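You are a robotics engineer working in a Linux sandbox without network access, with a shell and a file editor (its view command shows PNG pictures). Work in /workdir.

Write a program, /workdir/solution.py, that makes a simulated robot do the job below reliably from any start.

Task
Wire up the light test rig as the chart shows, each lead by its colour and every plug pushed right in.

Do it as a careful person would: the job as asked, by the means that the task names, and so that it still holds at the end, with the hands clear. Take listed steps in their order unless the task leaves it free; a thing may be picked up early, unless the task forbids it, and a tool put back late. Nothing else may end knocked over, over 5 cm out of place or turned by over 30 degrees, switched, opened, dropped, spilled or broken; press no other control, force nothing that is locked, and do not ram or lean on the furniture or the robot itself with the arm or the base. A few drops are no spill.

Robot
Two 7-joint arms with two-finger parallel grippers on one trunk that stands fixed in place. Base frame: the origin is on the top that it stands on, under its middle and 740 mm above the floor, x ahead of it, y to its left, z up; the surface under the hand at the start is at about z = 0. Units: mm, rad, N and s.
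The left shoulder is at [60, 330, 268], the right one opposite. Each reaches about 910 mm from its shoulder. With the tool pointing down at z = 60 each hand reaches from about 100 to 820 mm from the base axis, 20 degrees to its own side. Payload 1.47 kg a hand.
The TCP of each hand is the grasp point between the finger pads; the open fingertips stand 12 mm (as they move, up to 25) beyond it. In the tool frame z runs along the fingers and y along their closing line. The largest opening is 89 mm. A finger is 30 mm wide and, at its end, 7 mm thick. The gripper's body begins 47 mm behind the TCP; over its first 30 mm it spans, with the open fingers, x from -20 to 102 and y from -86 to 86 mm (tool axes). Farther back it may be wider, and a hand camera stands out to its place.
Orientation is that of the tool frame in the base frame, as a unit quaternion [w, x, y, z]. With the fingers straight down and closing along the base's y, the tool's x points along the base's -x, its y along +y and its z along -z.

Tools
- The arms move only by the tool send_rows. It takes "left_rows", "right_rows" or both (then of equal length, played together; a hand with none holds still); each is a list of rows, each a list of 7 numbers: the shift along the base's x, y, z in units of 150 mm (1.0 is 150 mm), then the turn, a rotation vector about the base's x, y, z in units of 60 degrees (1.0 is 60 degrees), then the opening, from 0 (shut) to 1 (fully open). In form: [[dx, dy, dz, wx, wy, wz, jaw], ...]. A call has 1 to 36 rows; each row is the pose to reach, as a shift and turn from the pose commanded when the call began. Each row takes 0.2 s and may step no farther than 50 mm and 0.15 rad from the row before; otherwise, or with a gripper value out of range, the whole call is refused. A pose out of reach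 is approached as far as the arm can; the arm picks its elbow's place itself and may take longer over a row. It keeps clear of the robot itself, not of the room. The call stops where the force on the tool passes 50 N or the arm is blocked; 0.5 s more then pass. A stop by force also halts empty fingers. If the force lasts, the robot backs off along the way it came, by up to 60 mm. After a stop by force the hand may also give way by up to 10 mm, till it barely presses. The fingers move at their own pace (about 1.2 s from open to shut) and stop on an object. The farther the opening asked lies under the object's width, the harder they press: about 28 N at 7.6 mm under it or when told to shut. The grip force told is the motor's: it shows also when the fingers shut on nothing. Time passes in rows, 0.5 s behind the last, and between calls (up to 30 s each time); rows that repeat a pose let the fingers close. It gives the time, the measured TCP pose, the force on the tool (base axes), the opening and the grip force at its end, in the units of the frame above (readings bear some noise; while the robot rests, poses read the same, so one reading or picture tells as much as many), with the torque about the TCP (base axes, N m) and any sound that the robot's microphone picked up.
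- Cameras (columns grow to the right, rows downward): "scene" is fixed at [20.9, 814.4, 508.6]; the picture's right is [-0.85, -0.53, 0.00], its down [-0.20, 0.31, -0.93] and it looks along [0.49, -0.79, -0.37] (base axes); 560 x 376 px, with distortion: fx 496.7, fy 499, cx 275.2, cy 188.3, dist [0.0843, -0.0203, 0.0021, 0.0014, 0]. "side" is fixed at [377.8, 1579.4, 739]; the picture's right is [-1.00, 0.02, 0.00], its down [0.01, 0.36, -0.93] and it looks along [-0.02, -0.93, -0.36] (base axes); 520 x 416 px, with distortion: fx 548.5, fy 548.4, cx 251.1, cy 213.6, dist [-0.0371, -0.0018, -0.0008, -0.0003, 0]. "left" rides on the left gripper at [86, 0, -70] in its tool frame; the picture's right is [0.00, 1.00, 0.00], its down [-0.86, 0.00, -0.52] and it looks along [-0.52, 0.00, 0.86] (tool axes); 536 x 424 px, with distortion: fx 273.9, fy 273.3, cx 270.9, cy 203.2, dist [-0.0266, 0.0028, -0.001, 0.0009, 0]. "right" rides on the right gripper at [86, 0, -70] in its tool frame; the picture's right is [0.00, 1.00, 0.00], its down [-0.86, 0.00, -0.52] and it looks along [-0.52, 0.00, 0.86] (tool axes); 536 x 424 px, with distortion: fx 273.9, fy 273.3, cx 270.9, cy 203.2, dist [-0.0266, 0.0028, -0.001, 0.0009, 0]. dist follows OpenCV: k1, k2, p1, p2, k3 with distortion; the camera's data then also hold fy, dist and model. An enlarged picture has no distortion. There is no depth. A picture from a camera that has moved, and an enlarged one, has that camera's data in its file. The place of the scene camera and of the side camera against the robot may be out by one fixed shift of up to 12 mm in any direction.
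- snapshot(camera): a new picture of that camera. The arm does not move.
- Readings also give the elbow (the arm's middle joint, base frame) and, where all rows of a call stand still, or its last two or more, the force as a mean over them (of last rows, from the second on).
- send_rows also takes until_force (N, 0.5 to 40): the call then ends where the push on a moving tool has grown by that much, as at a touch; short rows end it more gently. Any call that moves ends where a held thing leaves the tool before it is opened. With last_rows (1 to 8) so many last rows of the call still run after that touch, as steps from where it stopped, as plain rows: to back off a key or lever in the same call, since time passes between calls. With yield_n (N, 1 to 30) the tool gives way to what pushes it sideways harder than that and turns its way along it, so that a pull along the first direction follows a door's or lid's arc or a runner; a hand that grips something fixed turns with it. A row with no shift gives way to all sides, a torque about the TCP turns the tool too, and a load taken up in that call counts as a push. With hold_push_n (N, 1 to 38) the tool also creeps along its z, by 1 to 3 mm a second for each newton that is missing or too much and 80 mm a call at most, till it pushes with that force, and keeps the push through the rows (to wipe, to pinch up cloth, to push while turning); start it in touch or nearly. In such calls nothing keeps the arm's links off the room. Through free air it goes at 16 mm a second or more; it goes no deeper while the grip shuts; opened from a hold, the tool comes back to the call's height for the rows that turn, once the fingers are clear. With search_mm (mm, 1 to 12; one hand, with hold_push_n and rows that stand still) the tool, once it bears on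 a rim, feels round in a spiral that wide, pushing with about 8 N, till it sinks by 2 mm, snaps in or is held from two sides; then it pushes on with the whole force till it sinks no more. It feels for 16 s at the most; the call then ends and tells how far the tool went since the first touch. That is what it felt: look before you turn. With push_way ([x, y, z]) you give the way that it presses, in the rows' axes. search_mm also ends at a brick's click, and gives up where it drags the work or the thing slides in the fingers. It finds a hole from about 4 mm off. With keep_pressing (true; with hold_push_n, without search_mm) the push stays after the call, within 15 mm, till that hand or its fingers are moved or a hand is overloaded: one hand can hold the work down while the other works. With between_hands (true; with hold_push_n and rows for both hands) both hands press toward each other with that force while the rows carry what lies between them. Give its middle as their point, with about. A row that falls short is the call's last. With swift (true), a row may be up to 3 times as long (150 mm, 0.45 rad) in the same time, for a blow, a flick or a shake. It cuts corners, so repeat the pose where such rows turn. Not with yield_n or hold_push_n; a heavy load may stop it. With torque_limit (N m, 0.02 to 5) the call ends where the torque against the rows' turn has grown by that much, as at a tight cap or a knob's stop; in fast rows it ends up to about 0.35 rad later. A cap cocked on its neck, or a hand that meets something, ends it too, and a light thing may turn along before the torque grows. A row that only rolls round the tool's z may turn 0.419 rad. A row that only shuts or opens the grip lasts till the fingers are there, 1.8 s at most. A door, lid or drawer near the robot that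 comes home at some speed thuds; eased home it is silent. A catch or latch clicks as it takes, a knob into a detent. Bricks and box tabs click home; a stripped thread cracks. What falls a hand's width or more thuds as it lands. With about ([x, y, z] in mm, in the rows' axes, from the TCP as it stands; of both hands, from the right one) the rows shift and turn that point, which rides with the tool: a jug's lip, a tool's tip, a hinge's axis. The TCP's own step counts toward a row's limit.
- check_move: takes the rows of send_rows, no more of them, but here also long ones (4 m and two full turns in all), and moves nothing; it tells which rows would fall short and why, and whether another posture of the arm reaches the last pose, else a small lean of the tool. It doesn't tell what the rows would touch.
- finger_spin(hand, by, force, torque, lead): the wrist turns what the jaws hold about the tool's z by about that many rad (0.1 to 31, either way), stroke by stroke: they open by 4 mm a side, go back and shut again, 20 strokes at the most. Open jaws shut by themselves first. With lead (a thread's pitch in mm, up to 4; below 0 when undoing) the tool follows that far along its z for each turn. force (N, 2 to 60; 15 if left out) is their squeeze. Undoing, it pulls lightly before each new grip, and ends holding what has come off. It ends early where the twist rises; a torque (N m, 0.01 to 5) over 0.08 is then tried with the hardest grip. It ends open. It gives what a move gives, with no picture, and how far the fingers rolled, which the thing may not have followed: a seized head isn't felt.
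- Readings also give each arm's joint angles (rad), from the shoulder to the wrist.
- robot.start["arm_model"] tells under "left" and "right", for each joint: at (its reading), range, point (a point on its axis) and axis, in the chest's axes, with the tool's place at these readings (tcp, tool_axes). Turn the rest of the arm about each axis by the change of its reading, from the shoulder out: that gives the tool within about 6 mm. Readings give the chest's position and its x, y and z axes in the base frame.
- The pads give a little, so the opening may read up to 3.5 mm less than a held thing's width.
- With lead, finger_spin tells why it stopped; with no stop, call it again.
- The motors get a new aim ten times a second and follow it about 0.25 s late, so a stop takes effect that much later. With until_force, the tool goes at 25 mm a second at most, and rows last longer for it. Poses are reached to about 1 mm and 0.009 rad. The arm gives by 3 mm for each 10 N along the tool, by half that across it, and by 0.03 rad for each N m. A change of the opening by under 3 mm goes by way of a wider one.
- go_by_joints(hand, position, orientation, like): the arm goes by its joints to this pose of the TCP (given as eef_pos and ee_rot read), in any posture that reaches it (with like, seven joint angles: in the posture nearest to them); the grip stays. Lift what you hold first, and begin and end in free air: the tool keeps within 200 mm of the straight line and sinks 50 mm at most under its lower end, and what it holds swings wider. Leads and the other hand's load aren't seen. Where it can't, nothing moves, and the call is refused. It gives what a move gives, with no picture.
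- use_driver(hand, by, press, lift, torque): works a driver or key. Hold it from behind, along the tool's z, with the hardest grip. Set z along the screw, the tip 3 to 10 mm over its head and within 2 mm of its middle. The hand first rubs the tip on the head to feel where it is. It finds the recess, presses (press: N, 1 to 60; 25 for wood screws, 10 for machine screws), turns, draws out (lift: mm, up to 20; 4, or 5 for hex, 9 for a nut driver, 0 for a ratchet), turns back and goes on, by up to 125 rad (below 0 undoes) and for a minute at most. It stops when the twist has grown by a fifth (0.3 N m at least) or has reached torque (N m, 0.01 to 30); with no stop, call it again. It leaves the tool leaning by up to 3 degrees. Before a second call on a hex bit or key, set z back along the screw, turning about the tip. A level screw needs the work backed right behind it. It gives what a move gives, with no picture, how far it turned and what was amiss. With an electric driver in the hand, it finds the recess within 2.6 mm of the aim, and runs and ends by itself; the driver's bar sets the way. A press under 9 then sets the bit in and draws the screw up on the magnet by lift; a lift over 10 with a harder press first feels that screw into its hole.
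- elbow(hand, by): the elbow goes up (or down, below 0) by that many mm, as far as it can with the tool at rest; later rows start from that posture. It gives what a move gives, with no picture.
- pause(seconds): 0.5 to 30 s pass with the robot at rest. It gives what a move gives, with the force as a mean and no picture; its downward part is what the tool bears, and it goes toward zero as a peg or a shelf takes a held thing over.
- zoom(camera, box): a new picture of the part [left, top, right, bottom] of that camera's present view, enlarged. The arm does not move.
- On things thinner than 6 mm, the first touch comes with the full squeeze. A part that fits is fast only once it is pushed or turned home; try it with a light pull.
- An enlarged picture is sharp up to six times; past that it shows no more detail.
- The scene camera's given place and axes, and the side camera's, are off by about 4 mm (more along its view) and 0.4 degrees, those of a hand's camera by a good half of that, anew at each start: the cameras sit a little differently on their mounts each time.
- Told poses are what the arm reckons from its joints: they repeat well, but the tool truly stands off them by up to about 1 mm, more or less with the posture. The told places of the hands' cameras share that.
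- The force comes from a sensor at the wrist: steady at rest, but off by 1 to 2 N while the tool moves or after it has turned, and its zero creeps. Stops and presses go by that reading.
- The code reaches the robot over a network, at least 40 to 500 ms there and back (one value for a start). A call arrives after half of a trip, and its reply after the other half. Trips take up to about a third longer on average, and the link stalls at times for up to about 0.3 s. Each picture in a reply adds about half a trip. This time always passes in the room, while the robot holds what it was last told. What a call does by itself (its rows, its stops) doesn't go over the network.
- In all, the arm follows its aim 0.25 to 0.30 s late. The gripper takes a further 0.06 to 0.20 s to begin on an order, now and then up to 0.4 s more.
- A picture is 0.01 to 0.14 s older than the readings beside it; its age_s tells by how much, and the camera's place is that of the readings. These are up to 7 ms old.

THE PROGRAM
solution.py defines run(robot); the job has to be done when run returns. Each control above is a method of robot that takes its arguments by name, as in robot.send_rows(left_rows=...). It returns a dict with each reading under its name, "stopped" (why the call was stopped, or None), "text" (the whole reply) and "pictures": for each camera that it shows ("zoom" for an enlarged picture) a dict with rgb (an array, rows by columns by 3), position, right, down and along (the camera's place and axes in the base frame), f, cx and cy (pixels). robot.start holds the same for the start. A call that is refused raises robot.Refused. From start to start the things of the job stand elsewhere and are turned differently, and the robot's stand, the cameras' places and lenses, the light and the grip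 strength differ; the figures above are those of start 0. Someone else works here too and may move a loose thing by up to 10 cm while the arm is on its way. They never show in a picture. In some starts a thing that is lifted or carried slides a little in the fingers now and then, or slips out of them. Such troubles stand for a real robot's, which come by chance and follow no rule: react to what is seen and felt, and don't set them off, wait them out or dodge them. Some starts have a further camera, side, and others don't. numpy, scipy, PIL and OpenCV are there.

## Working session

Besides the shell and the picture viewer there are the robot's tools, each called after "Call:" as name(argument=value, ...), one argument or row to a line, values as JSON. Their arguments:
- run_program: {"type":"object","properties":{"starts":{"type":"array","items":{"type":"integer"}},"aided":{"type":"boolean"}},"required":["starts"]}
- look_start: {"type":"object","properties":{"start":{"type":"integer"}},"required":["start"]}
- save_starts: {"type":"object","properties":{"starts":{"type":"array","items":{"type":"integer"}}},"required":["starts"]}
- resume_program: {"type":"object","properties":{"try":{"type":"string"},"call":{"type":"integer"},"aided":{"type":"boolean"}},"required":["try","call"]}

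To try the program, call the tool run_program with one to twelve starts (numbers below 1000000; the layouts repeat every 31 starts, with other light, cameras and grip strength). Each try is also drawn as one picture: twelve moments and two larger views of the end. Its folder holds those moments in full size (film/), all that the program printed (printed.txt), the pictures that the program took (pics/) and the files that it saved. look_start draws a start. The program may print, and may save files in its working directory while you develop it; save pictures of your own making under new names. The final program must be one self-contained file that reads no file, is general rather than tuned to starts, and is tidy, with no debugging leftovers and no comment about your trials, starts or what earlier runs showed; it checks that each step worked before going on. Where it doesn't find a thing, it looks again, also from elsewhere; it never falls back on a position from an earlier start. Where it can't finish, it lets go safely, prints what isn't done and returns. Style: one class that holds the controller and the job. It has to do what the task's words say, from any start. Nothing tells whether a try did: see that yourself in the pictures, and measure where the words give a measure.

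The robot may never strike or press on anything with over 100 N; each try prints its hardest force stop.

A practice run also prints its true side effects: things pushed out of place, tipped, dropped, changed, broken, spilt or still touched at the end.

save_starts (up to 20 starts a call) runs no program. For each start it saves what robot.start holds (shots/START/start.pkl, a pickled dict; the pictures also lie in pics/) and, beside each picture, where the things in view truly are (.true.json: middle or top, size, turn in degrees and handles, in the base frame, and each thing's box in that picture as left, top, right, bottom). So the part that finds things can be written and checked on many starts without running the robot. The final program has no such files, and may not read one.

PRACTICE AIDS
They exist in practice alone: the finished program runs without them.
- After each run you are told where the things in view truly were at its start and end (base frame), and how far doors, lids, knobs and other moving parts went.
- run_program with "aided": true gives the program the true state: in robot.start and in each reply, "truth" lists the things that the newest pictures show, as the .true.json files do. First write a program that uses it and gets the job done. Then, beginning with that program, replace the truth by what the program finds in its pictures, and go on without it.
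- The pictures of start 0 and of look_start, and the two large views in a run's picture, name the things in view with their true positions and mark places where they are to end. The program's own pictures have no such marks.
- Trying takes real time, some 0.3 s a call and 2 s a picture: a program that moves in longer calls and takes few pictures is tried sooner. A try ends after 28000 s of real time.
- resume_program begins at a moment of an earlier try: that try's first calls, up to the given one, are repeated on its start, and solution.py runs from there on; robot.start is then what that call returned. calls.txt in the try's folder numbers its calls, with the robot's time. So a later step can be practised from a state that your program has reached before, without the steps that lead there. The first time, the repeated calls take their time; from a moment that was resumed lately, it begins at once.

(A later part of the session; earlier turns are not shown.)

```bash
cd /workdir && sed -n 1,330p dev/p4.py
```

```text
    # ------------------------------------------------------------------ planning

    @staticmethod
    def pin_way(tilt):
        """Where the pin of a plug that was pinched with this tilt points, in the tool frame."""
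        return np.array([-np.cos(np.radians(tilt)), 0.0, np.sin(np.radians(tilt))])

    def holding(self, hold, centre, yaw, roll):
        """The pose that puts the held point at centre."""
        pose = np.r_[centre, yaw, hold.tilt, roll]
        return self.shifted(pose, -self.frame(pose)[1] @ hold.offset)

    def crowded(self, bench, colour, pose, radius):
        """Whether some lead lies where the fingertips come down and close on a thing of this colour and radius."""
        area = 0
        for name, points in bench.covered.items():
            along, across = abs(self.offsets(points, pose[:3], pose[3])).T
            inner = radius + (6 if name == colour else 2)
            area += 4 * np.count_nonzero((along < 17) & (across > inner) & (across < radius + 14))
        return area > 20

    def hemmed_in(self, bench, plug, pose):
        """Whether another plug is in the way of the fingers."""
        others = [(other.point, other.yaw) for other in bench.plugs
                  if other.score > 0.9 and np.linalg.norm(other.point - plug.point) > 10]
        others += [(socket.point - 22 * self.face.inward, self.face.yaw) for socket in self.wiring if socket.seated]
        return any(np.all(abs(self.offsets(point + length * self.heading(yaw), pose[:3], pose[3])) < (19, 25))
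                   for point, yaw in others for length in range(-20, 21, 5))

    def pinches(self, bench, plug, length=BARREL_BEYOND_GRIP, bearing=0):
        """The grips on a lying plug's barrel that there is room for, the most upright first. The plug's middle is
        a length beyond the grip, its yaw a bearing from the hand's. The fingertips stay above what lies beside it."""
        upright = np.r_[plug.point - length * self.heading(plug.yaw), plug.yaw - bearing, 0, 0]
        if self.hemmed_in(bench, plug, upright):
            return
        floor = 2 * CABLE_RADIUS * self.crowded(bench, plug.colour, upright, BARREL_RADIUS)
        for roll in ROLLS[:1] if floor else ROLLS:
            tilt, lean = 2 if floor else max(TILT - abs(roll) / 2, 0), np.radians(abs(roll))
            lowest = (TIP_BEYOND_GRIP + 0.2 * tilt) * np.cos(lean) + (PINCH_OPEN / 2 + 6.5) * np.sin(lean)
            shallower = (lowest + floor + 0.8 - BARREL_RADIUS) / np.cos(lean)
            hold = Item(offset=length * self.heading(bearing)[0] * self.pin_way(tilt) + [0, 0, shallower], tilt=tilt)
            pose = self.holding(hold, plug.point, upright[3], roll)
            if self.fits(pose, PINCH_OPEN):
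                yield Item(plug=plug, pose=pose, hold=hold, length=length, bearing=bearing)

    def times_tried(self, grip):
        return sum(np.linalg.norm(grip.pose[:2] - pose[:2]) < 6 and abs(self.wrap(grip.pose[3] - pose[3])) < 90
                   for pose in self.tried)

    def fetches(self, hand, grip):
        return self.descents(hand, [self.drawn_back(grip.pose, HOVER), grip.pose], PINCH_OPEN)

    def tether(self, colour, *ends):
        """A test that a pose takes a lead no farther from its plugged-in end than the given places do."""
        anchors = [socket.point for socket in self.wiring if socket.colour == colour and socket.seated]
        reaches = [max(280, 20 + np.linalg.norm(ends - anchor, axis=1).max()) for anchor in anchors]
        return lambda pose: all(np.linalg.norm(pose[:3] - anchor) < reach for anchor, reach in zip(anchors, reaches))

    def before_socket(self, hold, socket, standoff, roll):
        """The pose that holds the plug's pin a standoff in front of a socket. An upright hand leans back a little,
        as much as it gives way in the push."""
        pin = Item(offset=hold.offset + (BARREL_HALF + PIN_LENGTH[socket.colour]) * self.pin_way(hold.tilt),
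                   tilt=np.clip(TILT, hold.tilt, hold.tilt + 3))
        return self.holding(pin, socket.point - standoff * self.face.inward, self.face.yaw, roll)

    def route_to_socket(self, hand, hold, socket, after=None):
        """A way to lift a pinched plug and bring it to where the camera sees its socket past the fingers."""
        start = self.pose(hand) if after is None else after.end
        allowed = self.tether(socket.colour, start[:3], socket.point)
        near_side = np.copysign(47, (start[:3] - socket.point) @ self.face.along) * self.face.along
        for roll, side in itertools.product(SOCKET_ROLLS, (near_side, -near_side)):
            near, home = (self.before_socket(hold, socket, gap, roll) for gap in (6, -PIN_LENGTH[socket.colour]))
            above = self.shifted(near, 32 * UP - 8 * self.face.inward)
            path = self.fits(home, PINCH_OPEN) and self.route(hand, [self.shifted(above, side)], 14, after,
                                                              [self.drawn_back(start, 55)], allowed)
            if path and self.route(hand, [above, near, home], PINCH_OPEN, path, direct=True):
                path.cost += abs(roll) / 2
                return path
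        return None

    def plans(self, hand, bench, plug, socket):
        """The ways for a hand to pinch a plug and bring it to a socket, the most upright pinch first."""
        for grip in self.pinches(bench, plug):
            fetch = None
            for fetch in self.fetches(hand, grip) if self.times_tried(grip) < 2 else []:
                carry = self.route_to_socket(hand, grip.hold, socket, fetch)
                if carry:
                    yield Item(hand=hand, grip=grip, socket=socket, fetch=fetch,
                               cost=fetch.cost / 3 + carry.cost + 2 * abs(grip.pose[5]))
            if fetch:
                return

    def plan_plugging(self, bench, lead):
        """The cheapest way for either hand to bring one of a lead's plugs to one of its sockets, or None.
        The outer socket goes first, as only one hand may reach it, and the lead's ends had better not cross."""
        def side(thing, pair, yaw):
            return (thing.point - np.mean([one.point for one in pair], axis=0)) @ self.heading(yaw + 90)

        def cost(plan):
            plug, socket = plan.grip.plug, plan.socket
            crossed = side(plug, lead.plugs, plug.yaw) * side(socket, lead.sockets, self.face.yaw) < 0
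            return plan.cost - 0.15 * abs(socket.point[1]) + 15 * crossed

        plans = [next(self.plans(hand, bench, plug, socket), None)
                 for hand, plug, socket in itertools.product(HANDS, lead.plugs, lead.sockets)]
        return min(filter(None, plans), key=cost, default=None)

    def covers(self, colour, plug):
        """How likely a lead's loop, once both its ends are in, is to lie across a loose plug of another lead."""
        ends = [socket.point - 40 * self.face.inward for socket in self.wiring if socket.colour == colour]
        loop = np.linspace(ends, np.mean(ends, axis=0) - (LOOP_REACH - 40) * self.face.inward, 20)
        distance = np.linalg.norm((loop - plug.point + 20 * self.heading(plug.yaw))[..., :2], axis=-1).min()
        return (colour != plug.colour) * np.exp(-(distance / (30 - 0.15 * self.depth(plug.point))) ** 2)

    def leads(self, bench):
        """The colour, loose plugs and free sockets of each unfinished lead, in the order of the work: a lead that is
        begun, then those whose plugs the others would cover. One that has made no headway waits for the others."""
        leads = []
        for colour in COLOURS:
            sockets = [socket for socket in self.free_sockets() if socket.colour == colour]
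            plugs = [plug for plug in bench.plugs if plug.colour == colour][:len(sockets)]
            if sockets:
                rank = (self.rounds[colour] // 3, len(sockets))
                leads.append(Item(colour=colour, plugs=plugs, sockets=sockets, rank=rank))

        def risk(order):
            return sum(self.covers(first.colour, plug) + 10 * (first.rank > later.rank)
                       for first, later in itertools.combinations(order, 2) for plug in later.plugs)

        return min(itertools.permutations(leads), key=risk)

    # ------------------------------------------------------------------ plugging in

    def lower_onto(self, hand, pose):
        """Bring the open fingers down to a pose, gently at the end. Gives how far above it they were stopped."""
        self.follow(hand, self.route(hand, [self.drawn_back(pose, 18)], self.opening[hand], direct=True))
        self.nudge(hand, pose, pace=4, until_force=5)
        return self.pose(hand)[2] - pose[2]

    def shut(self, hand):
        self.set_opening(hand, 0.0)
        return self.state[hand + "_gripper_width"]

    def see_plug(self, hand, plug):
        """Look again at the plug under the hand, which may have been moved meanwhile. Gives it and its surroundings."""
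        view = self.look(hand, plug.point, 45)
        patch = self.find_leads(view, plug.point - 60, (120, 120))
        self.note("hover", *[(p.colour, p.point[:2], p.yaw, p.score) for p in patch.plugs])
        for seen in patch.plugs:
            if (seen.colour == plug.colour and np.linalg.norm(seen.point - plug.point) < 14
                    and abs(self.wrap(seen.yaw - plug.yaw)) < 25):
                return self.refine_plug(view, seen), patch
        raise self.Setback(f"the {plug.colour} plug is not where it was seen")

    def pinch_plug(self, hand, grip):
        """From above a plug, come down and pinch its barrel. Gives the hold."""
        plug, patch = self.see_plug(hand, grip.plug)
        poses = [pinch.pose for pinch in self.pinches(patch, plug, grip.length, grip.bearing)]
        pose = min(poses, key=lambda pose: abs(pose[5] - grip.pose[5]), default=None)
        self.note("pinch", pose)
        if pose is None or self.lower_onto(hand, pose) > 3:
            raise self.Setback(f"something is in the fingers' way beside the {plug.colour} plug")
        if abs(pose[5]) > 6:
            self.set_opening(hand, 17.0)
            self.nudge(hand, self.drawn_back(pose, -3.5), pace=1, until_force=4)
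        if not 12 < self.shut(hand) < 15.2:
            raise self.Setback(f"the fingers did not close on the {plug.colour} plug alone")
        offset = (plug.point - self.pose(hand)[:3]) @ self.tool(hand)[1]
        return Item(offset=offset * [1, 0, 1], tilt=self.pose(hand)[4])

    def settle(self, hand, pose):
        """Go to a nearby pose and take out what the arm falls short of it."""
        aim = pose
        for _ in range(3):
            stop = self.nudge(hand, aim, pace=12)
            if stop:
                raise self.Setback(stop)
            error = pose[:3] - self.pose(hand)[:3]
            if np.linalg.norm(np.cross(error, self.face.inward)) < 0.5:
                return
            aim = self.shifted(aim, 0.9 * error)

    def check_hold(self, hand, hold):
        """The hold as it is now, or None if the plug has slid too far to be pushed in."""
        if self.state[hand + "_gripper_width"] < 10:
            raise self.Setback("the plug slipped out of the fingers")
        hold = self.see_hold(hand, hold)
        proud = hold.offset @ self.pin_way(hold.tilt)
        return hold if hold.found > 0.3 and 3.5 < proud < 13 and -6 < hold.tilt < 18 else None

    def push(self, hand, force, **options):
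        """Press toward the rig. Gives how far the hand went."""
        start = self.pose_of(*self.aim[hand])
        self.send(hand, [start] * 8, hold_push_n=force, push_way=self.face.inward.tolist(), **options)
        return (self.pose(hand) - start)[:3] @ self.face.inward

    def insert(self, hand, hold, socket):
        """Line the held plug up with its socket and push it in. Gives whether it snapped home."""
        roll = self.pose(hand)[5]
        point, found = self.see_socket(hand, socket)
        if found < 0.35:
            self.nudge(hand, self.shifted(self.pose(hand), 20 * UP - 20 * self.face.inward))
            point, found = self.see_socket(hand, socket)
        if found > 0.35:
            socket.point = point
        for force in PUSH_FORCES:
            hold = self.check_hold(hand, hold)
            if hold is None or not self.fits(self.before_socket(hold, socket, -PIN_LENGTH[socket.colour], roll), 14):
                return False
            near, earlier = self.before_socket(hold, socket, 3, roll), len(self.heard)
            if self.pose(hand)[2] > near[2] + 15:
                self.nudge(hand, self.shifted(near, 15 * UP - 5 * self.face.inward))
            self.settle(hand, near)
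            gone = self.push(hand, force, search_mm=4)
            self.note("pushed", self.heard[earlier:][-1:] == ["snap"], gone - 3, self.pose(hand) - near)
            if self.heard[earlier:][-1:] == ["snap"]:
                return True
            self.nudge(hand, self.shifted(self.pose(hand), -(gone + 8) * self.face.inward), pace=4)
        return False

    def seated_pinch(self, socket, roll):
        """The pose for pinching the plug in a socket."""
        hold = Item(offset=(BARREL_BEYOND_GRIP + 1) * self.pin_way(TILT) - [0, 0, 1], tilt=TILT)
        return self.before_socket(hold, socket, -PIN_LENGTH[socket.colour], roll)

    def press_home(self, hand, socket, pose):
        """From above a socket, feel whether it holds a plug, and press that in until it goes no farther."""
        for _ in range(3):
            gone = 0
            if self.lower_onto(hand, pose) < 5:
                socket.seated = self.shut(hand) > 10
                gone = self.push(hand, PUSH_FORCES[0]) if socket.seated else 0
                self.set_opening(hand, PINCH_OPEN)
            self.note("pressed", socket.number, socket.seated, gone)
            self.nudge(hand, self.drawn_back(pose, 45))
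            if gone < 6:
                return

    def plug_in(self, hand, hold, socket):
        """Carry the held plug to its socket and push it in. Gives whether it is in."""
        carry = self.route_to_socket(hand, hold, socket)
        if carry:
            self.follow(hand, carry)
            socket.seated = self.insert(hand, hold, socket)
        return socket.seated

    # ------------------------------------------------------------------ laying a plug in the clear

    def lengths_along(self, cable, origin):
        """How far along a cable each of its points is from an origin; the way may skip short hidden pieces."""
        tree = cKDTree(np.vstack([origin, cable])[:, :2])
        return dijkstra(tree.sparse_distance_matrix(tree, 18).tocsr(), indices=0)[1:]

    def grips(self, bench, plug):
        """Grips on a plug's barrel, and then on its cable, nearest first."""
        for length, bearing in itertools.product(LAYING_GRIPS, (0, 180)) if plug.score else []:
            yield from self.pinches(bench, plug, length, bearing)
        cable = bench.covered[plug.colour]
        for other in bench.plugs:
            cable = cable[np.linalg.norm(cable - other.point, axis=1) > 20]
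        lengths = 25 + self.lengths_along(cable, plug.point - 25 * self.heading(plug.yaw))
        for length in range(48, 300, 8):
            piece = cable[abs(lengths - length) < 10]
            if len(piece) < 8:
                continue
            _, extents, ways = np.linalg.svd(piece - piece.mean(axis=0))
            for yaw in self.yaw_of(ways[0]) + np.array([0, 180]):
                pose = np.r_[piece.mean(axis=0)[:2], TIP_BEYOND_GRIP - 1, yaw, 0, 0]
                if extents[0] < 9 * len(piece) ** 0.5 and not self.crowded(bench, plug.colour, pose, CABLE_RADIUS):
                    yield Item(plug=plug, pose=pose, length=length, bearing=self.yaw_of(plug.point - pose[:3]) - yaw)

    def free_spots(self, bench, grip):
        """Spots to lay a plug on, best first: far from other leads, close by and in both hands' reach."""
        along = self.face.along
        spots = self.grid(self.face.point, -self.face.inward, np.arange(90, 300, 15), along, np.arange(-390, 391, 15))
        spots = spots[self.on_open_bench(spots + 70 * along) & self.on_open_bench(spots - 150 * along)]
        clutter = np.vstack([points for colour, points in bench.covered.items() if colour != grip.plug.colour])
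        scores = (8 * np.minimum(cKDTree(clutter).query(spots)[0], 45) - np.linalg.norm(spots - grip.plug.point, axis=1)
                  - 2 * np.maximum(abs(spots[:, 1]) - 180, 0) - 3 * np.maximum(200 + grip.length - spots[:, 0], 0))
        allowed = self.tether(grip.plug.colour, grip.pose[:3])
        return self.distinct([Item(point=spot, yaw=0, score=score) for spot, score in zip(spots, scores)
                              if allowed(spot + 40 * UP)], 25)[:12]

    def route_to_clearing(self, hand, bench, grip, yaw, after=None):
        """A way to lift a held lead and lay it so that its plug trails onto a free spot with a given yaw."""
        start = self.pose(hand) if after is None else after.end
        allowed, length = self.tether(grip.plug.colour, start[:3]), grip.length
        for spot in self.free_spots(bench, grip):
            end = np.r_[spot.point - length * self.heading(yaw) + 11 * UP, yaw - grip.bearing, start[4], 0]
            top = np.r_[spot.point - min(length, 30) * self.heading(yaw) + (length / 2 + 55) * UP, end[3:]]
            path = self.on_open_bench(end[:3]) and self.route(hand, [top, end], PINCH_OPEN, after,
                                                              [self.drawn_back(start, 45)], allowed)
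            if path:
                return path
        return None

    def lay_down(self, hand, bench, grip):
        """Lay the held lead's plug on a free spot, pointing at the rig if the hand can turn that far."""
        paths = (self.route_to_clearing(hand, bench, grip, self.face.yaw + turn) for turn in LAYING_TURNS)
        path = next(filter(None, paths), None)
        self.follow(hand, path, pace=30, legs=-1)
        self.lower_onto(hand, path.end)

    def plan_clearing(self, bench, plug):
        """A way that has not been tried yet for either hand to lay a plug in the clear, or None."""
        plans = (Item(hand=hand, grip=grip, socket=None, fetch=fetch)
                 for grip in self.grips(bench, plug) if not self.times_tried(grip)
                 for hand in HANDS for fetch in itertools.islice(self.fetches(hand, grip), 1))
        for turn, plan in itertools.product(LAYING_TURNS, itertools.islice(plans, 20)):
            if self.route_to_clearing(plan.hand, bench, plan.grip, self.face.yaw + turn, plan.fetch):
                plan.cost = turn
                return plan
        return None

    def hidden_end(self, bench, lead):
        """Where a lead's cable leads away from its known end, as a stand-in for a plug that is not seen."""
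        ends = [plug.point for plug in lead.plugs] + [socket.point - 45 * self.face.inward for socket in self.wiring
                                                      if socket.colour == lead.colour and socket.seated]
        cable = bench.covered[lead.colour]
        if len(ends) != 1 or not len(cable):
            return []
        lengths = np.nan_to_num(self.lengths_along(cable, ends[0]), posinf=0)
        end, before = cable[lengths.argmax()], cable[np.argmin(abs(lengths - lengths.max() + 25))]
        return [Item(colour=lead.colour, point=end, yaw=self.yaw_of(end - before), score=0)]

    def pinch_cable(self, hand, grip):
        """From above a plug's cable, come down and pinch it."""
        pose, colour, self.opening[hand] = grip.pose, grip.plug.colour, 18.0
        patch = self.find_leads(self.look(hand, pose[:3], 40), pose[:3] - 40, (80, 80))
        cable = self.offsets(patch.covered[colour], pose[:3], pose[3])
```

```bash
cd /workdir && sed -n 331,700p dev/p4.py; cat dev/hooks.py dev/build.sh dev/ed.py dev/sum.py
```

```text
        cable = cable[np.all(abs(cable) < (14, 11), axis=1)]
        if len(cable) < 8:
            raise self.Setback(f"the {colour} lead is not where it was seen")
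        pose = self.shifted(pose, cable[:, 1].mean() * self.heading(pose[3] + 90))
        if self.crowded(patch, colour, pose, CABLE_RADIUS) or self.lower_onto(hand, pose) > 4:
            raise self.Setback(f"something is in the fingers' way beside the {colour} lead")
        if not 1 < self.shut(hand) < 6:
            raise self.Setback(f"the fingers did not close on the {colour} lead alone")

    # ------------------------------------------------------------------ the job

    def press_all(self, sockets):
        """Go along these sockets, note which hold a plug and press each plug home."""
        for socket in sockets:
            for hand, roll in itertools.product(HANDS[::1 if socket.point[1] > 0 else -1], SOCKET_ROLLS):
                self.park(HANDS[1 - HANDS.index(hand)])
                pose = self.seated_pinch(socket, roll)
                path = self.approach(hand, [self.drawn_back(pose, 45), pose], PINCH_OPEN)
                if path:
                    self.opening[hand] = PINCH_OPEN
                    self.follow(hand, path, legs=-1)
                    self.press_home(hand, socket, pose)
                    break

    def let_go(self):
        """Set down whatever a hand still holds and take both hands clear."""
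        for hand in sorted(HANDS, key=lambda hand: self.pose(hand)[2]):
            if self.opening[hand] == 0:
                pose = self.pose(hand)
                if self.state[hand + "_gripper_width"] > 1 and pose[2] > 50:
                    self.nudge(hand, self.shifted(pose, (15 - pose[2]) * UP - 25 * self.face.inward), until_force=6)
                self.set_opening(hand, PINCH_OPEN)
            self.park(hand)

    def study_rig(self):
        for hand in HANDS:
            self.calibrate(hand)
        self.find_face()
        self.find_sockets()
        self.read_chart()

    def carry_out(self, bench, plan):
        """Fetch a plug and plug it in; if that is not planned or does not work out, lay it in the clear."""
        hand, grip = plan.hand, plan.grip
        self.note("plan" if plan.socket else "clear", hand, grip.plug.colour, grip.plug.point, plan.fetch.end, plan.socket.number if plan.socket else (grip.length, grip.bearing), plan.cost)
        self.tried.append(grip.pose)
        self.opening[hand] = PINCH_OPEN
        self.follow(hand, plan.fetch, legs=-1)
        hold = self.pinch_plug(hand, grip) if grip.length < BARREL_HALF else self.pinch_cable(hand, grip)
        if plan.socket and self.plug_in(hand, hold, plan.socket):
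            self.rounds[grip.plug.colour] = 0
        else:
            self.lay_down(hand, bench, grip)
        self.set_opening(hand, PINCH_OPEN)

    def handle_a_lead(self):
        """Plug in the next plug, or lay it in the clear first. Gives whether there was anything that could be done."""
        bench = self.survey_bench(0.45 * (self.idle % 3))
        for lead in self.leads(bench):
            self.rounds[lead.colour] += 1
            plan = self.plan_plugging(bench, lead)
            ends = lead.plugs + (self.hidden_end(bench, lead) if self.idle > 2 else [])
            plan = plan or next(filter(None, (self.plan_clearing(bench, plug) for plug in ends)), None)
            if plan:
                self.idle = 0
                self.carry_out(bench, plan)
                return True
        return False

    def free_sockets(self):
        return [socket for socket in self.wiring if not socket.seated]

    def step(self):
        """Do the next thing that the job needs. Gives whether nothing more can or needs to be done."""
        self.let_go()
        if not self.wiring:
            self.study_rig()
        elif not self.free_sockets():
            earlier = len(self.heard)
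            self.press_all(self.wiring)
            self.let_go()
            return not self.free_sockets() and "pop" not in self.heard[earlier:]
        elif not self.handle_a_lead():
            self.idle += 1
            self.tried.clear()
            self.note("idle", self.idle)
            if self.idle == 3:
                self.press_all(self.wiring)
        return self.idle > 5

    def attempt(self, action):
        try:
            return action()
        except (self.Setback, self.robot.Refused) as setback:
            print(f"Setback: {setback}.")
            self.note("SETBACK", setback)
            return False

    def work(self):
        for _ in range(MOST_STEPS):
            if self.attempt(self.step):
                break
        self.attempt(self.let_go)
        if not self.wiring:
            print("Not done: no lead is plugged in, as the sockets and the chart could not be made out.")
        for socket in self.free_sockets():
            print(f"Not done: the {socket.colour} plug is not in socket {socket.number} from the left.")

    def note(self, *what):
        pass


import json as _json, time as _time, sys as _sys
np.set_printoptions(precision=2, suppress=True, linewidth=200)
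def _fmt(x):
    if isinstance(x, (tuple, list)): return '(' + ' '.join(_fmt(v) for v in x) + ')'
    if isinstance(x, np.ndarray): return '[' + ' '.join(f'{v:.1f}' if abs(v) > 0.2 else f'{v:.2f}' for v in x.ravel()) + ']'
    if isinstance(x, (float, np.floating)): return f'{x:.2f}'
    return str(x)
class Spy:
    def __init__(s, robot):
        s._r = robot; s.start = robot.start; s.Refused = robot.Refused; s.n = 0; s.job = None
        s.log = open('log.txt', 'w'); s.meta = open('meta.jsonl', 'w'); s.t0 = _time.time(); s.truth = None; s.seen = set()
    def say(s, *a): print(*a, file=s.log, flush=True)
    def __getattr__(s, name):
        def call(**kw):
            names = []; f = _sys._getframe(1)
            while f and f.f_code.co_name != 'work':
                if f.f_code.co_name not in ('send', 'move', 'follow', 'step', 'look', 'nudge', 'go', 'plug_in', 'attempt', 'carry_out', 'handle_a_lead', 'study_rig', '<genexpr>'): names.append(f.f_code.co_name)
                f = f.f_back
            who = '<'.join(names[:3])
            r = getattr(s._r, name)(**kw); s.n += 1
            if name in ('zoom', 'snapshot'):
                p = list(r['pictures'].values())[0]; cam = kw['camera']
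                cv2.imwrite(f'v{s.n:03d}.png', p['rgb'][..., ::-1]); s.pic = s.n
                m = {k: (v.tolist() if isinstance(v, np.ndarray) else v) for k, v in p.items() if k != 'rgb'}
                m.update(n=s.n, cam=cam, who=who, truth=r.get('truth'), lens=s.job.lens_shift[cam].tolist(), state={k: v for k, v in s.job.state.items() if k.startswith(('left_', 'right_'))})
                print(_json.dumps(m), file=s.meta, flush=True)
                near = [(t['name'], t['centre'], t['yaw'], t['tilt']) for t in r.get('truth') or [] if t['name'].endswith(' plug') and np.linalg.norm(np.array(t['centre'][:2]) - s.job.pose(cam)[:2]) < 32]
                s.say(f'#{s.n} {name} {cam} {who}', near or '')
            elif 'clock' in r:
                h = kw.get('hand') or ('left' if 'left_rows' in kw else 'right')
                ax = Rotation.from_quat(np.roll(r[h + '_ee_rot'], -1)).as_matrix()
                extra = [l[:110] for l in r['text'].split('chest axes')[1].split('\n')[1:] if l not in s.seen]; s.seen.update(l for l in extra if 'so far' in l)
                s.say(f"#{s.n} t={r['clock']:.1f} ({_time.time()-s.t0:.0f}) {h} {who} n={len(kw.get(h+'_rows', []))} {_fmt(WiringJob.pose_of(np.array(r[h+'_eef_pos']), ax))} F{_fmt(np.array(r[h+'_force']))} w{r[h+'_gripper_width']} q{_fmt(np.round(r[h+'_joint angles'],1)) if name != 'send_rows' or len(kw[h+'_rows']) > 5 else ''} {extra or ''}")
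            else: s.say(f'#{s.n}', name, r['text'], [k for k in r])
            return r
        return call
class DevJob(WiringJob):
    def note(self, *what): self.robot.say('   *', *[_fmt(w) for w in what])
    def fit(self, view, image, model, spread, knee):
        best, found = super().fit(view, image, model, spread, knee)
        im = np.clip(np.exp(view.image) - 4, 0, 255); im = (255 * (im / 255) ** 0.75).astype(np.uint8)[..., ::-1].copy()
        for line in model(best):
            for p in self.project(view, line): cv2.circle(im, tuple(int(x) for x in np.rint(p * 16)), 18, (255, 0, 255), -1, cv2.LINE_AA, 4)
        cv2.putText(im, f'{_fmt(best)} {found:.2f}', (5, 410), 0, 0.7, (0, 255, 255), 2)
        cv2.imwrite(f'f{self.robot.pic:03d}_{_sys._getframe(1).f_code.co_name}.jpg', im)
        return best, found
    def look(self, hand, points, margin=0.0):
        view = super().look(hand, points, margin)
        import pickle
        f = _sys._getframe(1)
        keep = {k: v for k, v in self.__dict__.items() if k not in ('robot', 'cameras', 'state')}
        pickle.dump((keep, {k: v for k, v in f.f_locals.items() if k in ('hand', 'hold', 'socket', 'plug', 'pose', 'corner', 'size', 'middle')}), open(f's{self.robot.pic:03d}.pkl', 'wb'))
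        return view
    def step(self):
        if _time.time() - self.robot.t0 > LIMIT: self.note('TIME LIMIT'); return True
        return super().step()
LIMIT = 1300
def run(robot):
    spy = Spy(robot); spy.job = DevJob(spy); spy.job.work()
cd /workdir && cat dev/p1.py dev/p2.py dev/p3.py dev/p4.py dev/hooks.py > solution.py && python3 dev/lint.py solution.py
def rep(part, old, new, n=1):
    f=f'/workdir/dev/{part}.py'; s=open(f).read()
    assert s.count(old)==n, (part, s.count(old), old)
    open(f,'w').write(s.replace(old,new))
def method(part, name, new):
    import re
    f=f'/workdir/dev/{part}.py'; s=open(f).read()
    m=re.search(r'(    @staticmethod\n)?    def '+name+r'\(.*?\n(?=\n    def |\n    @|\n    # ---|\n?\Z)', s, re.S)
    assert m, name
    open(f,'w').write(s[:m.start()]+new.lstrip('\n')+s[m.end()+(0 if new else 1):])
import sys,re,glob
run=sys.argv[1]; only=sys.argv[2:]
for d in sorted(glob.glob(f'/workdir/runs/{run}_start*'),key=lambda d:int(d.split('start')[1])):
    if only and d.split('start')[1] not in only: continue
    L=open(d+'/log.txt').read().split('\n'); out=f'== {d.split("/")[-1]}'; n=''; t=''
    for l in L:
        if l.startswith('#'):
            n=l.split()[0]; m=re.search(r't=([\d.]+) \((\d+)',l); t=m.group(0) if m else t
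            for k in re.findall(r"heard: ([^'\"]*)",l):
                if k!='snap': out+=f' <{k}{n}>'
            if 'hardest' in l or 'blocked' in l or 'left the' in l or 'passed' in l: out+=' !!'+n+l[l.index(' q')+2:][-170:]
        w=l.strip()[2:].split(' ',1)
        if not l.startswith('   *'): continue
        if w[0] in('plan','clear'): out+=f'\n{n} {w[0]} '+re.sub(r'\.\d+','',w[1])
        elif w[0]=='hold': out+=' H'+w[1].split()[-1][2:]+'/'+w[1].split()[-2][:-1]
        elif w[0]=='socket': out+=' S'+w[1].split()[-1][2:]
        elif w[0]=='pushed': out+=' P'+w[1][0]+w[1].split()[1][:-1]+'('+' '.join(w[1].split()[3:5])+')'
        elif w[0]=='pressed': out+=' '+w[1].split()[0]+w[1].split()[1][0]+w[1].split()[2][:3]
        elif w[0]=='pinch': out+=' z'+(w[1].split()+['-']*3)[2]
        elif w[0]=='gap': out+=' G'+w[1].split()[0]+':'+w[1].split()[4]+'/'+w[1].split()[-1][2:]
        elif w[0] in('SETBACK','idle','TIME','stuck'): out+=f' {n} '+' '.join(w)
    print(out,'\n',t)
```

```bash
cd /workdir && grep -n -B8 "SETBACK the arm fell short" runs/016_start8/log.txt | cut -c1-260 | head -60; grep -n -B6 "SETBACK the arm fell short" runs/016_start4/log.txt | cut -c1-260 | head -30
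```

```text
252-#181 t=301.1 (569) left lower_onto<press_home<press_all n=1 [380.9 260.7 58.9 0.2 6.0 -0.13] F[0.20 -0.3 0.20] w25.6 q 
253-#182 t=302.7 (571) left lower_onto<press_home<press_all n=5 [383.2 260.4 40.9 0.11 6.1 -0.12] F[-0.5 0.00 0.3] w25.6 q 
254-#183 t=304.1 (573) left set_opening<shut<press_home n=1 [382.9 260.3 40.9 0.11 6.1 -0.12] F[-0.5 -1.1 -0.10] w14.0 q 
255-#184 t=306.3 (578) left push<press_home<press_all n=8 [383.1 260.3 40.5 -0.11 5.0 0.01] F[-17.8 -2.9 8.0] w14.0 q[0.3 -0.20 -0.10 2.8 -0.10 0.4 -2.9] 
256-#185 t=307.9 (582) left set_opening<press_home<press_all n=1 [383.1 260.3 40.5 -0.11 5.0 0.01] F[-0.10 0.10 -0.10] w25.2 q 
257-   * pressed 1 True -0.12
258-#186 t=309.1 (583) left press_home<press_all n=3 [386.6 260.3 86.3 -0.11 7.0 0.12] F[0.00 -0.10 -0.10] w25.6 q 
259-#187 t=310.5 (585) left press_all n=4 [386.1 109.4 86.5 -0.10 6.9 0.2] F[0.00 -0.10 -0.4] w25.6 q 
260:   * SETBACK the arm fell short
--
281-#206 t=340.3 (628) left lower_onto<press_home<press_all n=1 [381.2 50.2 59.2 -0.00 6.2 0.00] F[0.4 -0.3 -0.5] w25.2 q 
282-#207 t=341.9 (631) left lower_onto<press_home<press_all n=5 [382.7 50.1 41.2 -0.11 6.2 0.01] F[-0.4 0.10 0.10] w25.2 q 
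283-#208 t=343.3 (634) left set_opening<shut<press_home n=1 [383.4 50.1 40.8 -0.00 6.2 0.00] F[-0.3 0.3 -0.10] w13.7 q 
284-#209 t=345.5 (638) left push<press_home<press_all n=8 [383.5 50.2 40.8 -0.3 5.7 0.5] F[-17.5 3.0 7.7] w13.7 q[0.5 0.10 0.20 2.5 -0.20 0.5 -2.2] 
285-#210 t=346.9 (640) left set_opening<press_home<press_all n=1 [383.6 50.3 40.8 -0.3 5.8 0.5] F[-0.4 -0.20 -0.20] w25.2 q 
286-   * pressed 4 True 0.16
287-#211 t=348.1 (642) left press_home<press_all n=3 [386.4 50.4 85.4 0.10 6.2 -0.3] F[-0.5 0.3 0.00] w25.2 q 
288-#212 t=350.9 (645) left park<press_all n=11 [321.0 93.8 548.8 0.3 0.7 -0.5] F[-0.6 0.00 -0.10] w25.2 q[0.5 -0.10 0.20 1.1 0.00 2.1 -2.4] 
289:   * SETBACK the arm fell short
360-#253 t=495.3 (875) left set_opening<shut<press_home n=1 [433.4 100.2 41.2 -0.01 6.1 -0.2] F[0.10 0.7 0.3] w14.0 q 
361-#254 t=497.5 (881) left push<press_home<press_all n=8 [433.7 100.3 40.9 -0.2 5.2 0.2] F[-17.7 3.8 8.9] w14.0 q[0.5 0.20 0.10 2.4 -0.10 0.5 -2.5] 
362-#255 t=498.9 (884) left set_opening<press_home<press_all n=1 [433.7 100.3 40.9 -0.10 5.2 0.2] F[0.20 0.00 0.00] w25.6 q 
363-   * pressed 4 True 0.31
364-#256 t=500.2 (885) left press_home<press_all n=3 [436.8 99.9 86.7 -0.03 6.8 -0.5] F[0.00 -0.20 -0.10] w25.6 q 
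365-#257 t=502.0 (887) left press_all n=2 [435.7 40.6 85.8 -0.03 6.8 -0.5] F[-0.10 -0.20 0.20] w25.6 q 
366:   * SETBACK the arm fell short
--
373-#264 t=521.1 (908) left set_opening<shut<press_home n=1 [432.9 310.5 40.5 -0.00 6.1 0.00] F[0.3 0.10 -0.20] w13.6 q 
374-#265 t=523.3 (913) left push<press_home<press_all n=8 [434.7 310.6 37.9 -0.11 4.8 0.12] F[-15.2 0.6 5.4] w13.6 q[-1.3 -0.10 1.4 2.7 0.3 0.4 3.0] 
375-#266 t=525.0 (916) left set_opening<press_home<press_all n=1 [434.4 310.6 38.0 -0.11 4.6 0.12] F[0.3 0.00 0.00] w25.2 q 
376-   * pressed 1 True 2.72
377-#267 t=526.2 (918) left press_home<press_all n=3 [434.2 310.1 88.8 0.11 7.1 -0.12] F[0.3 0.20 -0.3] w25.2 q 
378-#268 t=529.1 (921) left park<approach<press_all n=11 [412.8 309.7 552.8 -34.1 1.5 0.11] F[0.00 0.00 0.3] w25.2 q[-0.8 -0.10 0.7 1.1 0.10 2.1 2.5] 
379:   * SETBACK the arm fell short
--
450-#332 t=654.3 (1083) right set_opening<shut<press_home n=1 [432.9 -350.1 41.1 0.02 6.2 0.3] F[0.00 -0.3 0.20] w14.0 q 
451-#333 t=656.5 (1087) right push<press_home<press_all n=8 [434.0 -350.0 38.8 -0.10 5.0 0.3] F[-18.8 -0.3 10.1] w14.0 q[-1.5 -0.20 1.5 2.7 0.4 0.4 2.8] 
452-#334 t=658.1 (1091) right set_opening<press_home<press_all n=1 [433.8 -350.0 38.8 -0.10 4.8 0.3] F[0.00 -0.10 0.10] w25.6 q 
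453-   * pressed 10 True 0.73
454-#335 t=659.4 (1092) right press_home<press_all n=3 [436.4 -349.8 88.0 0.09 7.2 -0.4] F[0.4 0.00 0.10] w25.6 q 
455-#336 t=662.2 (1095) right park<let_go n=11 [413.8 -348.0 551.6 28.0 1.4 -0.2] F[0.00 0.5 -0.10] w25.6 q[-1.0 -0.10 0.8 1.1 0.10 2.1 2.5] 
456:   * SETBACK the arm fell short
```

```bash
cd /workdir; ls runs | tail -30; cat dev/replay.py dev/fake.py dev/m.py
```

```text
010_start0
010_start1
010_start5
010_start8
011_start0
012_start0
012_start1
012_start12
012_start14
012_start5
012_start8
013_start0
013_start1
013_start12
013_start14
013_start5
013_start8
014_start33
014_start5
014_start8
015_start36
015_start39
016_start0
016_start1
016_start12
016_start2
016_start3
016_start4
016_start6
016_start8
exec(open('/workdir/dev/load.py').read())
import collections
class Why(WiringJob):
    why=collections.Counter()
    def rehearse(self, hand, start, joints, waypoints, opening, caution):
        r=super().rehearse(hand,start,joints,waypoints,opening,caution)
        if r is None:
            other,(low,high)=self.other_balls(hand),self.arms[hand].limits; gaps=[self.gap(hand,joints,opening,other)]; w='dip'
            least=min(0.02+0.08*caution,np.minimum(joints-low,high-joints).min()-0.01)
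            for pose in self.steps(start,waypoints):
                q=self.inverse(hand,joints,pose)
                if q is None: w='ik'; break
                room=np.minimum(q-low,high-q); gaps.append(self.gap(hand,q,opening,other))
                if room.min()<least: w=f'limit{room.argmin()}'; break
                if np.abs(q-joints).max()>0.8-0.3*caution: w='swing'; break
                if gaps[-1]<min(1.5+1.5*caution,gaps[0]-1): w='room' if self.room_gap(np.vstack(self.balls(hand,q,opening)))<=gaps[-1]+1e-6 else 'self'; break
                joints=q
            f=sys._getframe(2).f_code.co_name
            self.why[hand,f,w,tuple(int(v) for v in np.round(pose[:4]/20)*20)]+=1
        return r
def at(run,n):
    M=metas(run); j=Why.__new__(Why); m=M[n]
    keep,loc=pickle.load(open(f'/workdir/runs/{run}/s{n:03d}.pkl','rb')); j.__dict__.update(keep); v=view(j,m)
    return j,v,loc
def survey(run,n):
    M=metas(run); ks=[max(k for k,m in M.items() if k<=n and m['who'].startswith('survey') and m['cam']==h) for h in HANDS]
    views={h:at(run,k)[1] for h,k in zip(HANDS,ks)}; j=at(run,ks[1])[0]
    j.swing=lambda *a:None; j.park=lambda *a:None; j.look=lambda h,*a:views[h]
    return j,j.survey_bench(0)
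def explain(run,n,colour):
    j,b=survey(run,n); Why.why.clear()
    lead=[l for l in j.leads(b) if l.colour==colour][0]
    p=j.plan_plugging(b,lead)
    print(run,n,'wall',round(j.face.wall),'bumps',j.bumps,[(q.point[:2].round(),q.yaw,len(list(j.pinches(b,q)))) for q in lead.plugs],[s.point.round() for s in lead.sockets],p and (p.hand,p.socket.number,round(p.cost)))
    for k,v in Why.why.most_common(8): print('   ',v,*k)
    return j,b,p
exec(open('/workdir/dev/load.py').read())
from lay import things
import time
SY=np.array([310,250,160,100,40,-60,-120,-180,-290,-350]); SC='red - red yellow black yellow - blue blue black'.split()
class Fake:
    class Refused(Exception): pass
    def __init__(s,n): s.start=start(n); s.st=dict(s.start); s.least=1e9; s.rows=0
    def put(s,h,q):
        tcp,ax=s.j.forward(h,q)[:2]; s.st=dict(s.st); s.st.update({h+'_joint angles':q,h+'_eef_pos':tcp,h+'_ee_rot':np.roll(Rotation.from_matrix(ax).as_quat(),1),'stopped':None}); return s.st
    def go_by_joints(s,hand,like,**k): return s.put(hand,np.array(like))
    def send_rows(s,**k):
        h='left' if 'left_rows' in k else 'right'; tcp,ax=s.j.aim[h]; q=s.j.joints(h)
        for r in np.array(k[h+'_rows']):
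            q=s.j.inverse(h,q,s.j.pose_of(tcp+150*r[:3],Rotation.from_rotvec(60*r[3:6],degrees=True).as_matrix()@ax)); s.rows+=1
        return s.put(h,q)
def layout(s):
    T=things(s); f=[t for t in T if 'fuse' in t['name']]
    face,shift=(round((max(t['centre'][0] for t in f)+82)/5)*5,round((min(t['centre'][1] for t in f)-454)/50)*50) if f and s!=7 else (455,0)
    plugs=[]
    for c in COLOURS:
        lead=[t for t in T if t['name']==c+' lead'][0]
        for t in T:
            if t['name']==c+' plug':
                p=np.array(t['centre']); e=min(np.array(lead['corners'])[[0,-1]],key=lambda e:np.linalg.norm(e-p))
                pp=[np.array(u['centre']) for u in T if u['name']==c+' plug']; d=np.cross(pp[0]-pp[1],UP); d*=np.sign(d@(p-lead['centre']))
                plugs.append(Item(colour=c,point=p,yaw=np.degrees(np.arctan2(d[1],d[0])),free=True,score=1))
    return face,shift,plugs
def world(s,face,shift,parked=True):
    r=Fake(s); j=r.j=WiringJob(r)
    for h in HANDS: j.park(h)
    j.face=Item(point=face*AHEAD,inward=AHEAD,along=LEFT,yaw=0,wall=-590+shift)
    if parked: known(j,face,shift)
    return j
def known(j,face,shift):
    j.sockets=[Item(point=np.array([face,y+shift,42.])) for y in SY]
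    j.wiring=[Item(point=s.point,number=k+1,colour=c,seated=False) for k,(s,c) in enumerate(zip(j.sockets,SC)) if c!='-']
# usage: m.py cols scale run:start:n ... ; n = picture number, or Ln / Rn = last left/right survey at or before n, Fn = overlay
import sys,glob,re,os
sys.path.insert(0,'/workdir/tmp'); from mont import mont
fs=[]
for a in sys.argv[3:]:
    r,s,ns=a.split(':'); d=f'/workdir/runs/{r}_start{s}'
    for n in ns.split(','):
        if n[0] in 'LR':
            c=[int(m) for m in re.findall(r'#(\d+) zoom %s survey'%('left' if n[0]=='L' else 'right'),open(d+'/log.txt').read()) if int(m)<=int(n[1:])]
            f=f'{d}/v{c[-1]:03d}.png'
        elif n[0]=='F': f=(glob.glob(f'{d}/f{int(n[1:]):03d}_*')+[''])[0]
        else: f=f'{d}/v{int(n):03d}.png'
        if os.path.exists(f): fs.append(f)
        else: print('missing',a,n)
mont(fs,int(sys.argv[1]),'/workdir/tmp/a.png',float(sys.argv[2]))
```

```bash
cd /workdir && grep -n -B3 -A4 "pushed" runs/016_start8/log.txt | cut -c1-280 | head -40; grep -n -B3 -A8 "pushed False" runs/016_start*/log.txt | cut -c1-260 | head -40
```

```text
54-#40 t=55.1 (91) left settle<insert n=2 [366.2 -340.9 43.0 0.14 6.2 -12.3] F[0.00 -0.4 0.20] w14.0 q 
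55-#41 t=55.9 (93) left settle<insert n=1 [366.0 -340.5 42.5 0.14 6.2 -12.2] F[0.00 -0.10 -0.10] w14.0 q 
56-#42 t=58.9 (101) left push<insert n=8 [382.9 -339.9 43.3 0.4 4.6 -10.9] F[-1.2 -0.3 -0.5] w14.0 q[1.3 1.0 -0.3 1.0 0.4 0.9 -2.2] ['heard: snap', 'stopped in row 8 (left hand): it sank and bears again, or is held from two sides; the commanded pose is now th']
57:   * pushed True 13.88 [16.8 0.8 0.9 0.4 -1.4 1.3]
58-#43 t=60.1 (104) left set_opening n=1 [382.9 -339.9 43.3 0.4 4.6 -10.9] F[-0.4 -0.20 0.10] w24.5 q 
59-#44 t=63.9 (109) left park<let_go n=16 [210.9 18.6 548.9 0.3 0.11 -0.5] F[-0.7 -0.5 -0.10] w24.5 q[1.5 -0.10 -0.3 1.1 -0.00 2.1 -2.0] 
60-#45 t=66.3 (113) left swing<park<let_go n=0 [288.2 272.2 571.1 8.6 -18.0 0.19] F[-0.20 -0.3 0.00] w24.5 q[0.3 -0.10 -0.10 0.9 0.10 2.6 -2.7] 
61-#46 zoom left survey_bench 
--
79-#57 t=83.4 (150) left insert n=3 [363.2 -230.7 57.2 -0.00 6.3 0.00] F[0.20 0.00 0.00] w13.7 q 
80-#58 t=84.4 (153) left settle<insert n=2 [368.2 -230.3 41.4 -0.00 6.3 0.00] F[-0.3 -0.20 -0.3] w13.7 q 
81-#59 t=87.7 (161) left push<insert n=8 [383.9 -229.7 43.5 -0.3 4.6 1.5] F[-1.2 0.8 0.3] w13.7 q[0.9 0.8 0.20 1.4 -0.3 1.0 -1.9] ['heard: snap', 'stopped in row 8 (left hand): it sank and bears again, or is held from two sides; the commanded pose is now th']
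82:   * pushed True 12.96 [16.0 0.9 1.9 -0.3 -1.4 1.5]
83-#60 t=88.9 (163) left set_opening n=1 [384.0 -229.7 43.4 -0.3 4.6 1.5] F[0.10 0.20 0.10] w25.6 q 
84-#61 t=92.5 (168) left park<let_go n=15 [223.0 25.3 548.8 -0.11 0.00 -0.2] F[0.5 -0.10 -0.3] w25.6 q[0.7 -0.10 0.3 1.1 0.00 2.1 -2.1] 
85-#62 t=94.1 (171) left swing<park<let_go n=0 [287.9 271.6 570.8 8.3 -17.8 -0.3] F[-0.10 -0.3 0.10] w25.6 q[0.3 -0.10 -0.20 0.9 0.10 2.6 -2.7] 
86-#63 t=95.1 (173) left swing<survey_bench n=0 [288.0 271.2 571.1 8.3 -17.8 -0.10] F[0.00 -0.20 -0.10] w25.6 q[0.3 -0.10 -0.20 0.9 0.10 2.6 -2.7] 
--
106-#76 t=118.1 (224) right insert n=3 [360.7 -400.9 57.3 0.01 6.1 0.2] F[0.00 -0.20 -0.10] w14.0 q 
107-#77 t=119.1 (228) right settle<insert n=2 [365.9 -400.7 41.8 0.01 6.1 0.11] F[-0.3 -0.3 -0.3] w14.0 q 
108-#78 t=122.7 (239) right push<insert n=8 [382.6 -399.6 42.5 0.01 4.4 0.3] F[-0.5 -0.4 -0.4] w14.0 q[1.0 -0.6 -1.4 2.7 -1.0 0.7 -2.7] ['heard: snap', 'stopped in row 8 (right hand): it sank and bears again, or is held from two sides; the commanded pose is now t']
109:   * pushed True 13.55 [16.5 0.6 0.7 0.01 -1.9 0.2]
110-#79 t=123.7 (243) right set_opening n=1 [382.6 -399.7 42.5 0.01 4.4 0.3] F[-0.20 -0.4 0.00] w25.6 q 
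111-#80 t=126.9 (247) right park<let_go n=13 [396.7 -408.7 549.7 -44.0 0.02 0.3] F[-0.20 -0.6 -0.10] w25.6 q[0.8 -0.20 -0.9 1.1 -0.10 2.2 -2.5] 
112-#81 t=128.7 (250) right swing<park<let_go n=0 [288.2 -271.0 571.0 -8.4 -18.0 -0.05] F[0.00 -0.5 -0.4] w25.6 q[0.20 -0.10 -0.00 0.9 0.10 2.6 -2.8] 
113-#82 t=129.7 (251) left swing<park<let_go n=0 [288.0 271.2 571.1 8.3 -17.8 -0.10] F[0.4 -0.20 0.10] w25.6 q[0.3 -0.10 -0.20 0.9 0.10 2.6 -2.7] 
--
134-#96 t=146.4 (290) right insert n=3 [361.5 -9.8 57.3 0.12 6.2 0.11] F[0.00 0.00 -0.3] w14.0 q 
135-#97 t=147.4 (294) right settle<insert n=2 [365.9 -9.9 42.2 0.11 6.2 -0.01] F[0.10 0.10 0.10] w14.0 q 
136-#98 t=151.7 (305) right push<insert n=8 [383.5 -9.9 42.7 0.2 3.8 -0.8] F[-0.8 0.10 -0.8] w14.0 q[0.8 0.20 0.00 2.3 -0.10 0.6 -2.3] ['heard: snap', 'stopped in row 8 (right hand): it sank and bears again, or is held from two sides; the commanded pose is now t']
137:   * pushed True 14.52 [17.5 -0.01 0.4 0.2 -2.2 -0.8]
138-#99 t=152.9 (307) right set_opening n=1 [383.5 -9.9 42.8 0.2 3.8 -0.8] F[0.20 -0.20 0.00] w25.6 q 
139-#100 t=156.2 (311) right park<let_go n=13 [296.2 -78.8 549.3 0.3 0.3 0.11] F[-0.5 0.4 0.10] w25.6 q[0.8 -0.10 0.00 1.1 0.00 2.1 -2.3] 
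140-#101 t=157.8 (314) right swing<park<let_go n=0 [289.0 -271.6 571.1 -8.6 -17.9 0.04] F[-0.10 0.10 -0.10] w25.6 q[0.20 -0.10 -0.10 0.9 0.20 2.6 -2.7] 
141-#102 t=158.8 (315) left swing<park<let_go n=0 [288.3 271.1 571.2 8.3 -17.8 -0.10] F[0.10 -0.20 0.20] w25.6 q[0.3 -0.10 -0.20 0.9 0.10 2.6 -2.7] 
--
164-#118 t=185.8 (367) right settle<insert n=1 [369.5 -110.7 42.1 -0.12 6.0 -0.11] F[0.10 -0.3 -0.10] w14.0 q 
165-#119 t=186.6 (368) right settle<insert n=1 [370.2 -109.8 42.2 -0.12 6.0 -0.11] F[0.00 -0.5 -0.10] w14.0 q 
166-#120 t=190.2 (378) right push<insert n=8 [382.3 -110.1 42.5 0.3 3.4 -0.2] F[-0.7 0.00 -0.20] w14.0 q[0.7 0.00 -0.10 2.6 -0.10 0.5 -2.5] ['heard: snap', 'stopped in row 8 (right hand): it sank and bears again, or is held from two sides; the commanded pose is now t']
167:   * pushed True 8.91 [12.2 0.02 0.7 0.3 -2.6 -0.12]
runs/016_start1/log.txt-222-#157 t=274.8 (524) right settle<insert n=1 [415.9 40.7 44.1 0.01 6.4 0.11] F[0.10 -0.20 -0.3] w14.0 q 
runs/016_start1/log.txt-223-#158 t=275.6 (526) right settle<insert n=1 [414.9 40.1 43.7 0.01 6.4 0.11] F[0.20 0.10 -0.20] w14.0 q 
runs/016_start1/log.txt-224-#159 t=279.0 (534) right push<insert n=8 [428.6 39.6 45.2 0.6 4.5 -1.4] F[-1.2 -0.10 0.4] w14.0 q[0.7 0.4 0.10 2.1 -0.20 0.7 -2.2] ['stopped in row 8 (right hand): it sank and bears again, or is held from two sides; the commanded po
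runs/016_start1/log.txt:225:   * pushed False 10.38 [13.1 -0.5 1.2 0.6 -1.8 -1.5]
runs/016_start1/log.txt-226-#160 t=280.8 (540) right insert n=6 [406.6 39.7 45.4 0.6 4.5 -1.4] F[0.10 -0.3 -0.3] w14.0 q[0.7 0.3 0.10 2.1 -0.20 0.7 -2.2] 
runs/016_start1/log.txt-227-#161 zoom right see_hold<check_hold<insert [('black plug', [415.0, 40.0, 46.0], -7.0, 80)]
runs/016_start1/log.txt-228-   * hold [-7.8 0.3 2.8] [1.5 0.12 -0.3 7.3] 0.65
runs/016_start1/log.txt-229-#162 t=282.1 (545) right settle<insert n=2 [414.6 40.5 41.6 0.04 13.4 0.3] F[0.20 -0.10 -0.3] w14.0 q 
runs/016_start1/log.txt-230-#163 t=282.9 (546) right settle<insert n=1 [414.8 39.1 41.4 -0.07 13.3 0.4] F[-0.20 -0.3 -0.3] w14.0 q 
runs/016_start1/log.txt-231-#164 t=283.7 (548) right settle<insert n=1 [415.2 40.6 41.5 0.04 13.3 0.3] F[-0.20 -0.10 -0.20] w14.0 q 
runs/016_start1/log.txt-232-#165 t=288.1 (563) right push<insert n=8 [435.1 40.0 41.0 -0.01 11.7 -1.3] F[-1.7 -0.4 -0.3] w14.0 q[0.8 0.4 0.00 2.1 -0.3 0.6 -2.0] ['heard: snap', 'stopped in row 8 (right hand): it sank and bears again, or is held from two sides;
runs/016_start1/log.txt-233-   * pushed True 17.03 [20.2 -0.00 -0.4 -0.01 -1.9 -1.4]
```

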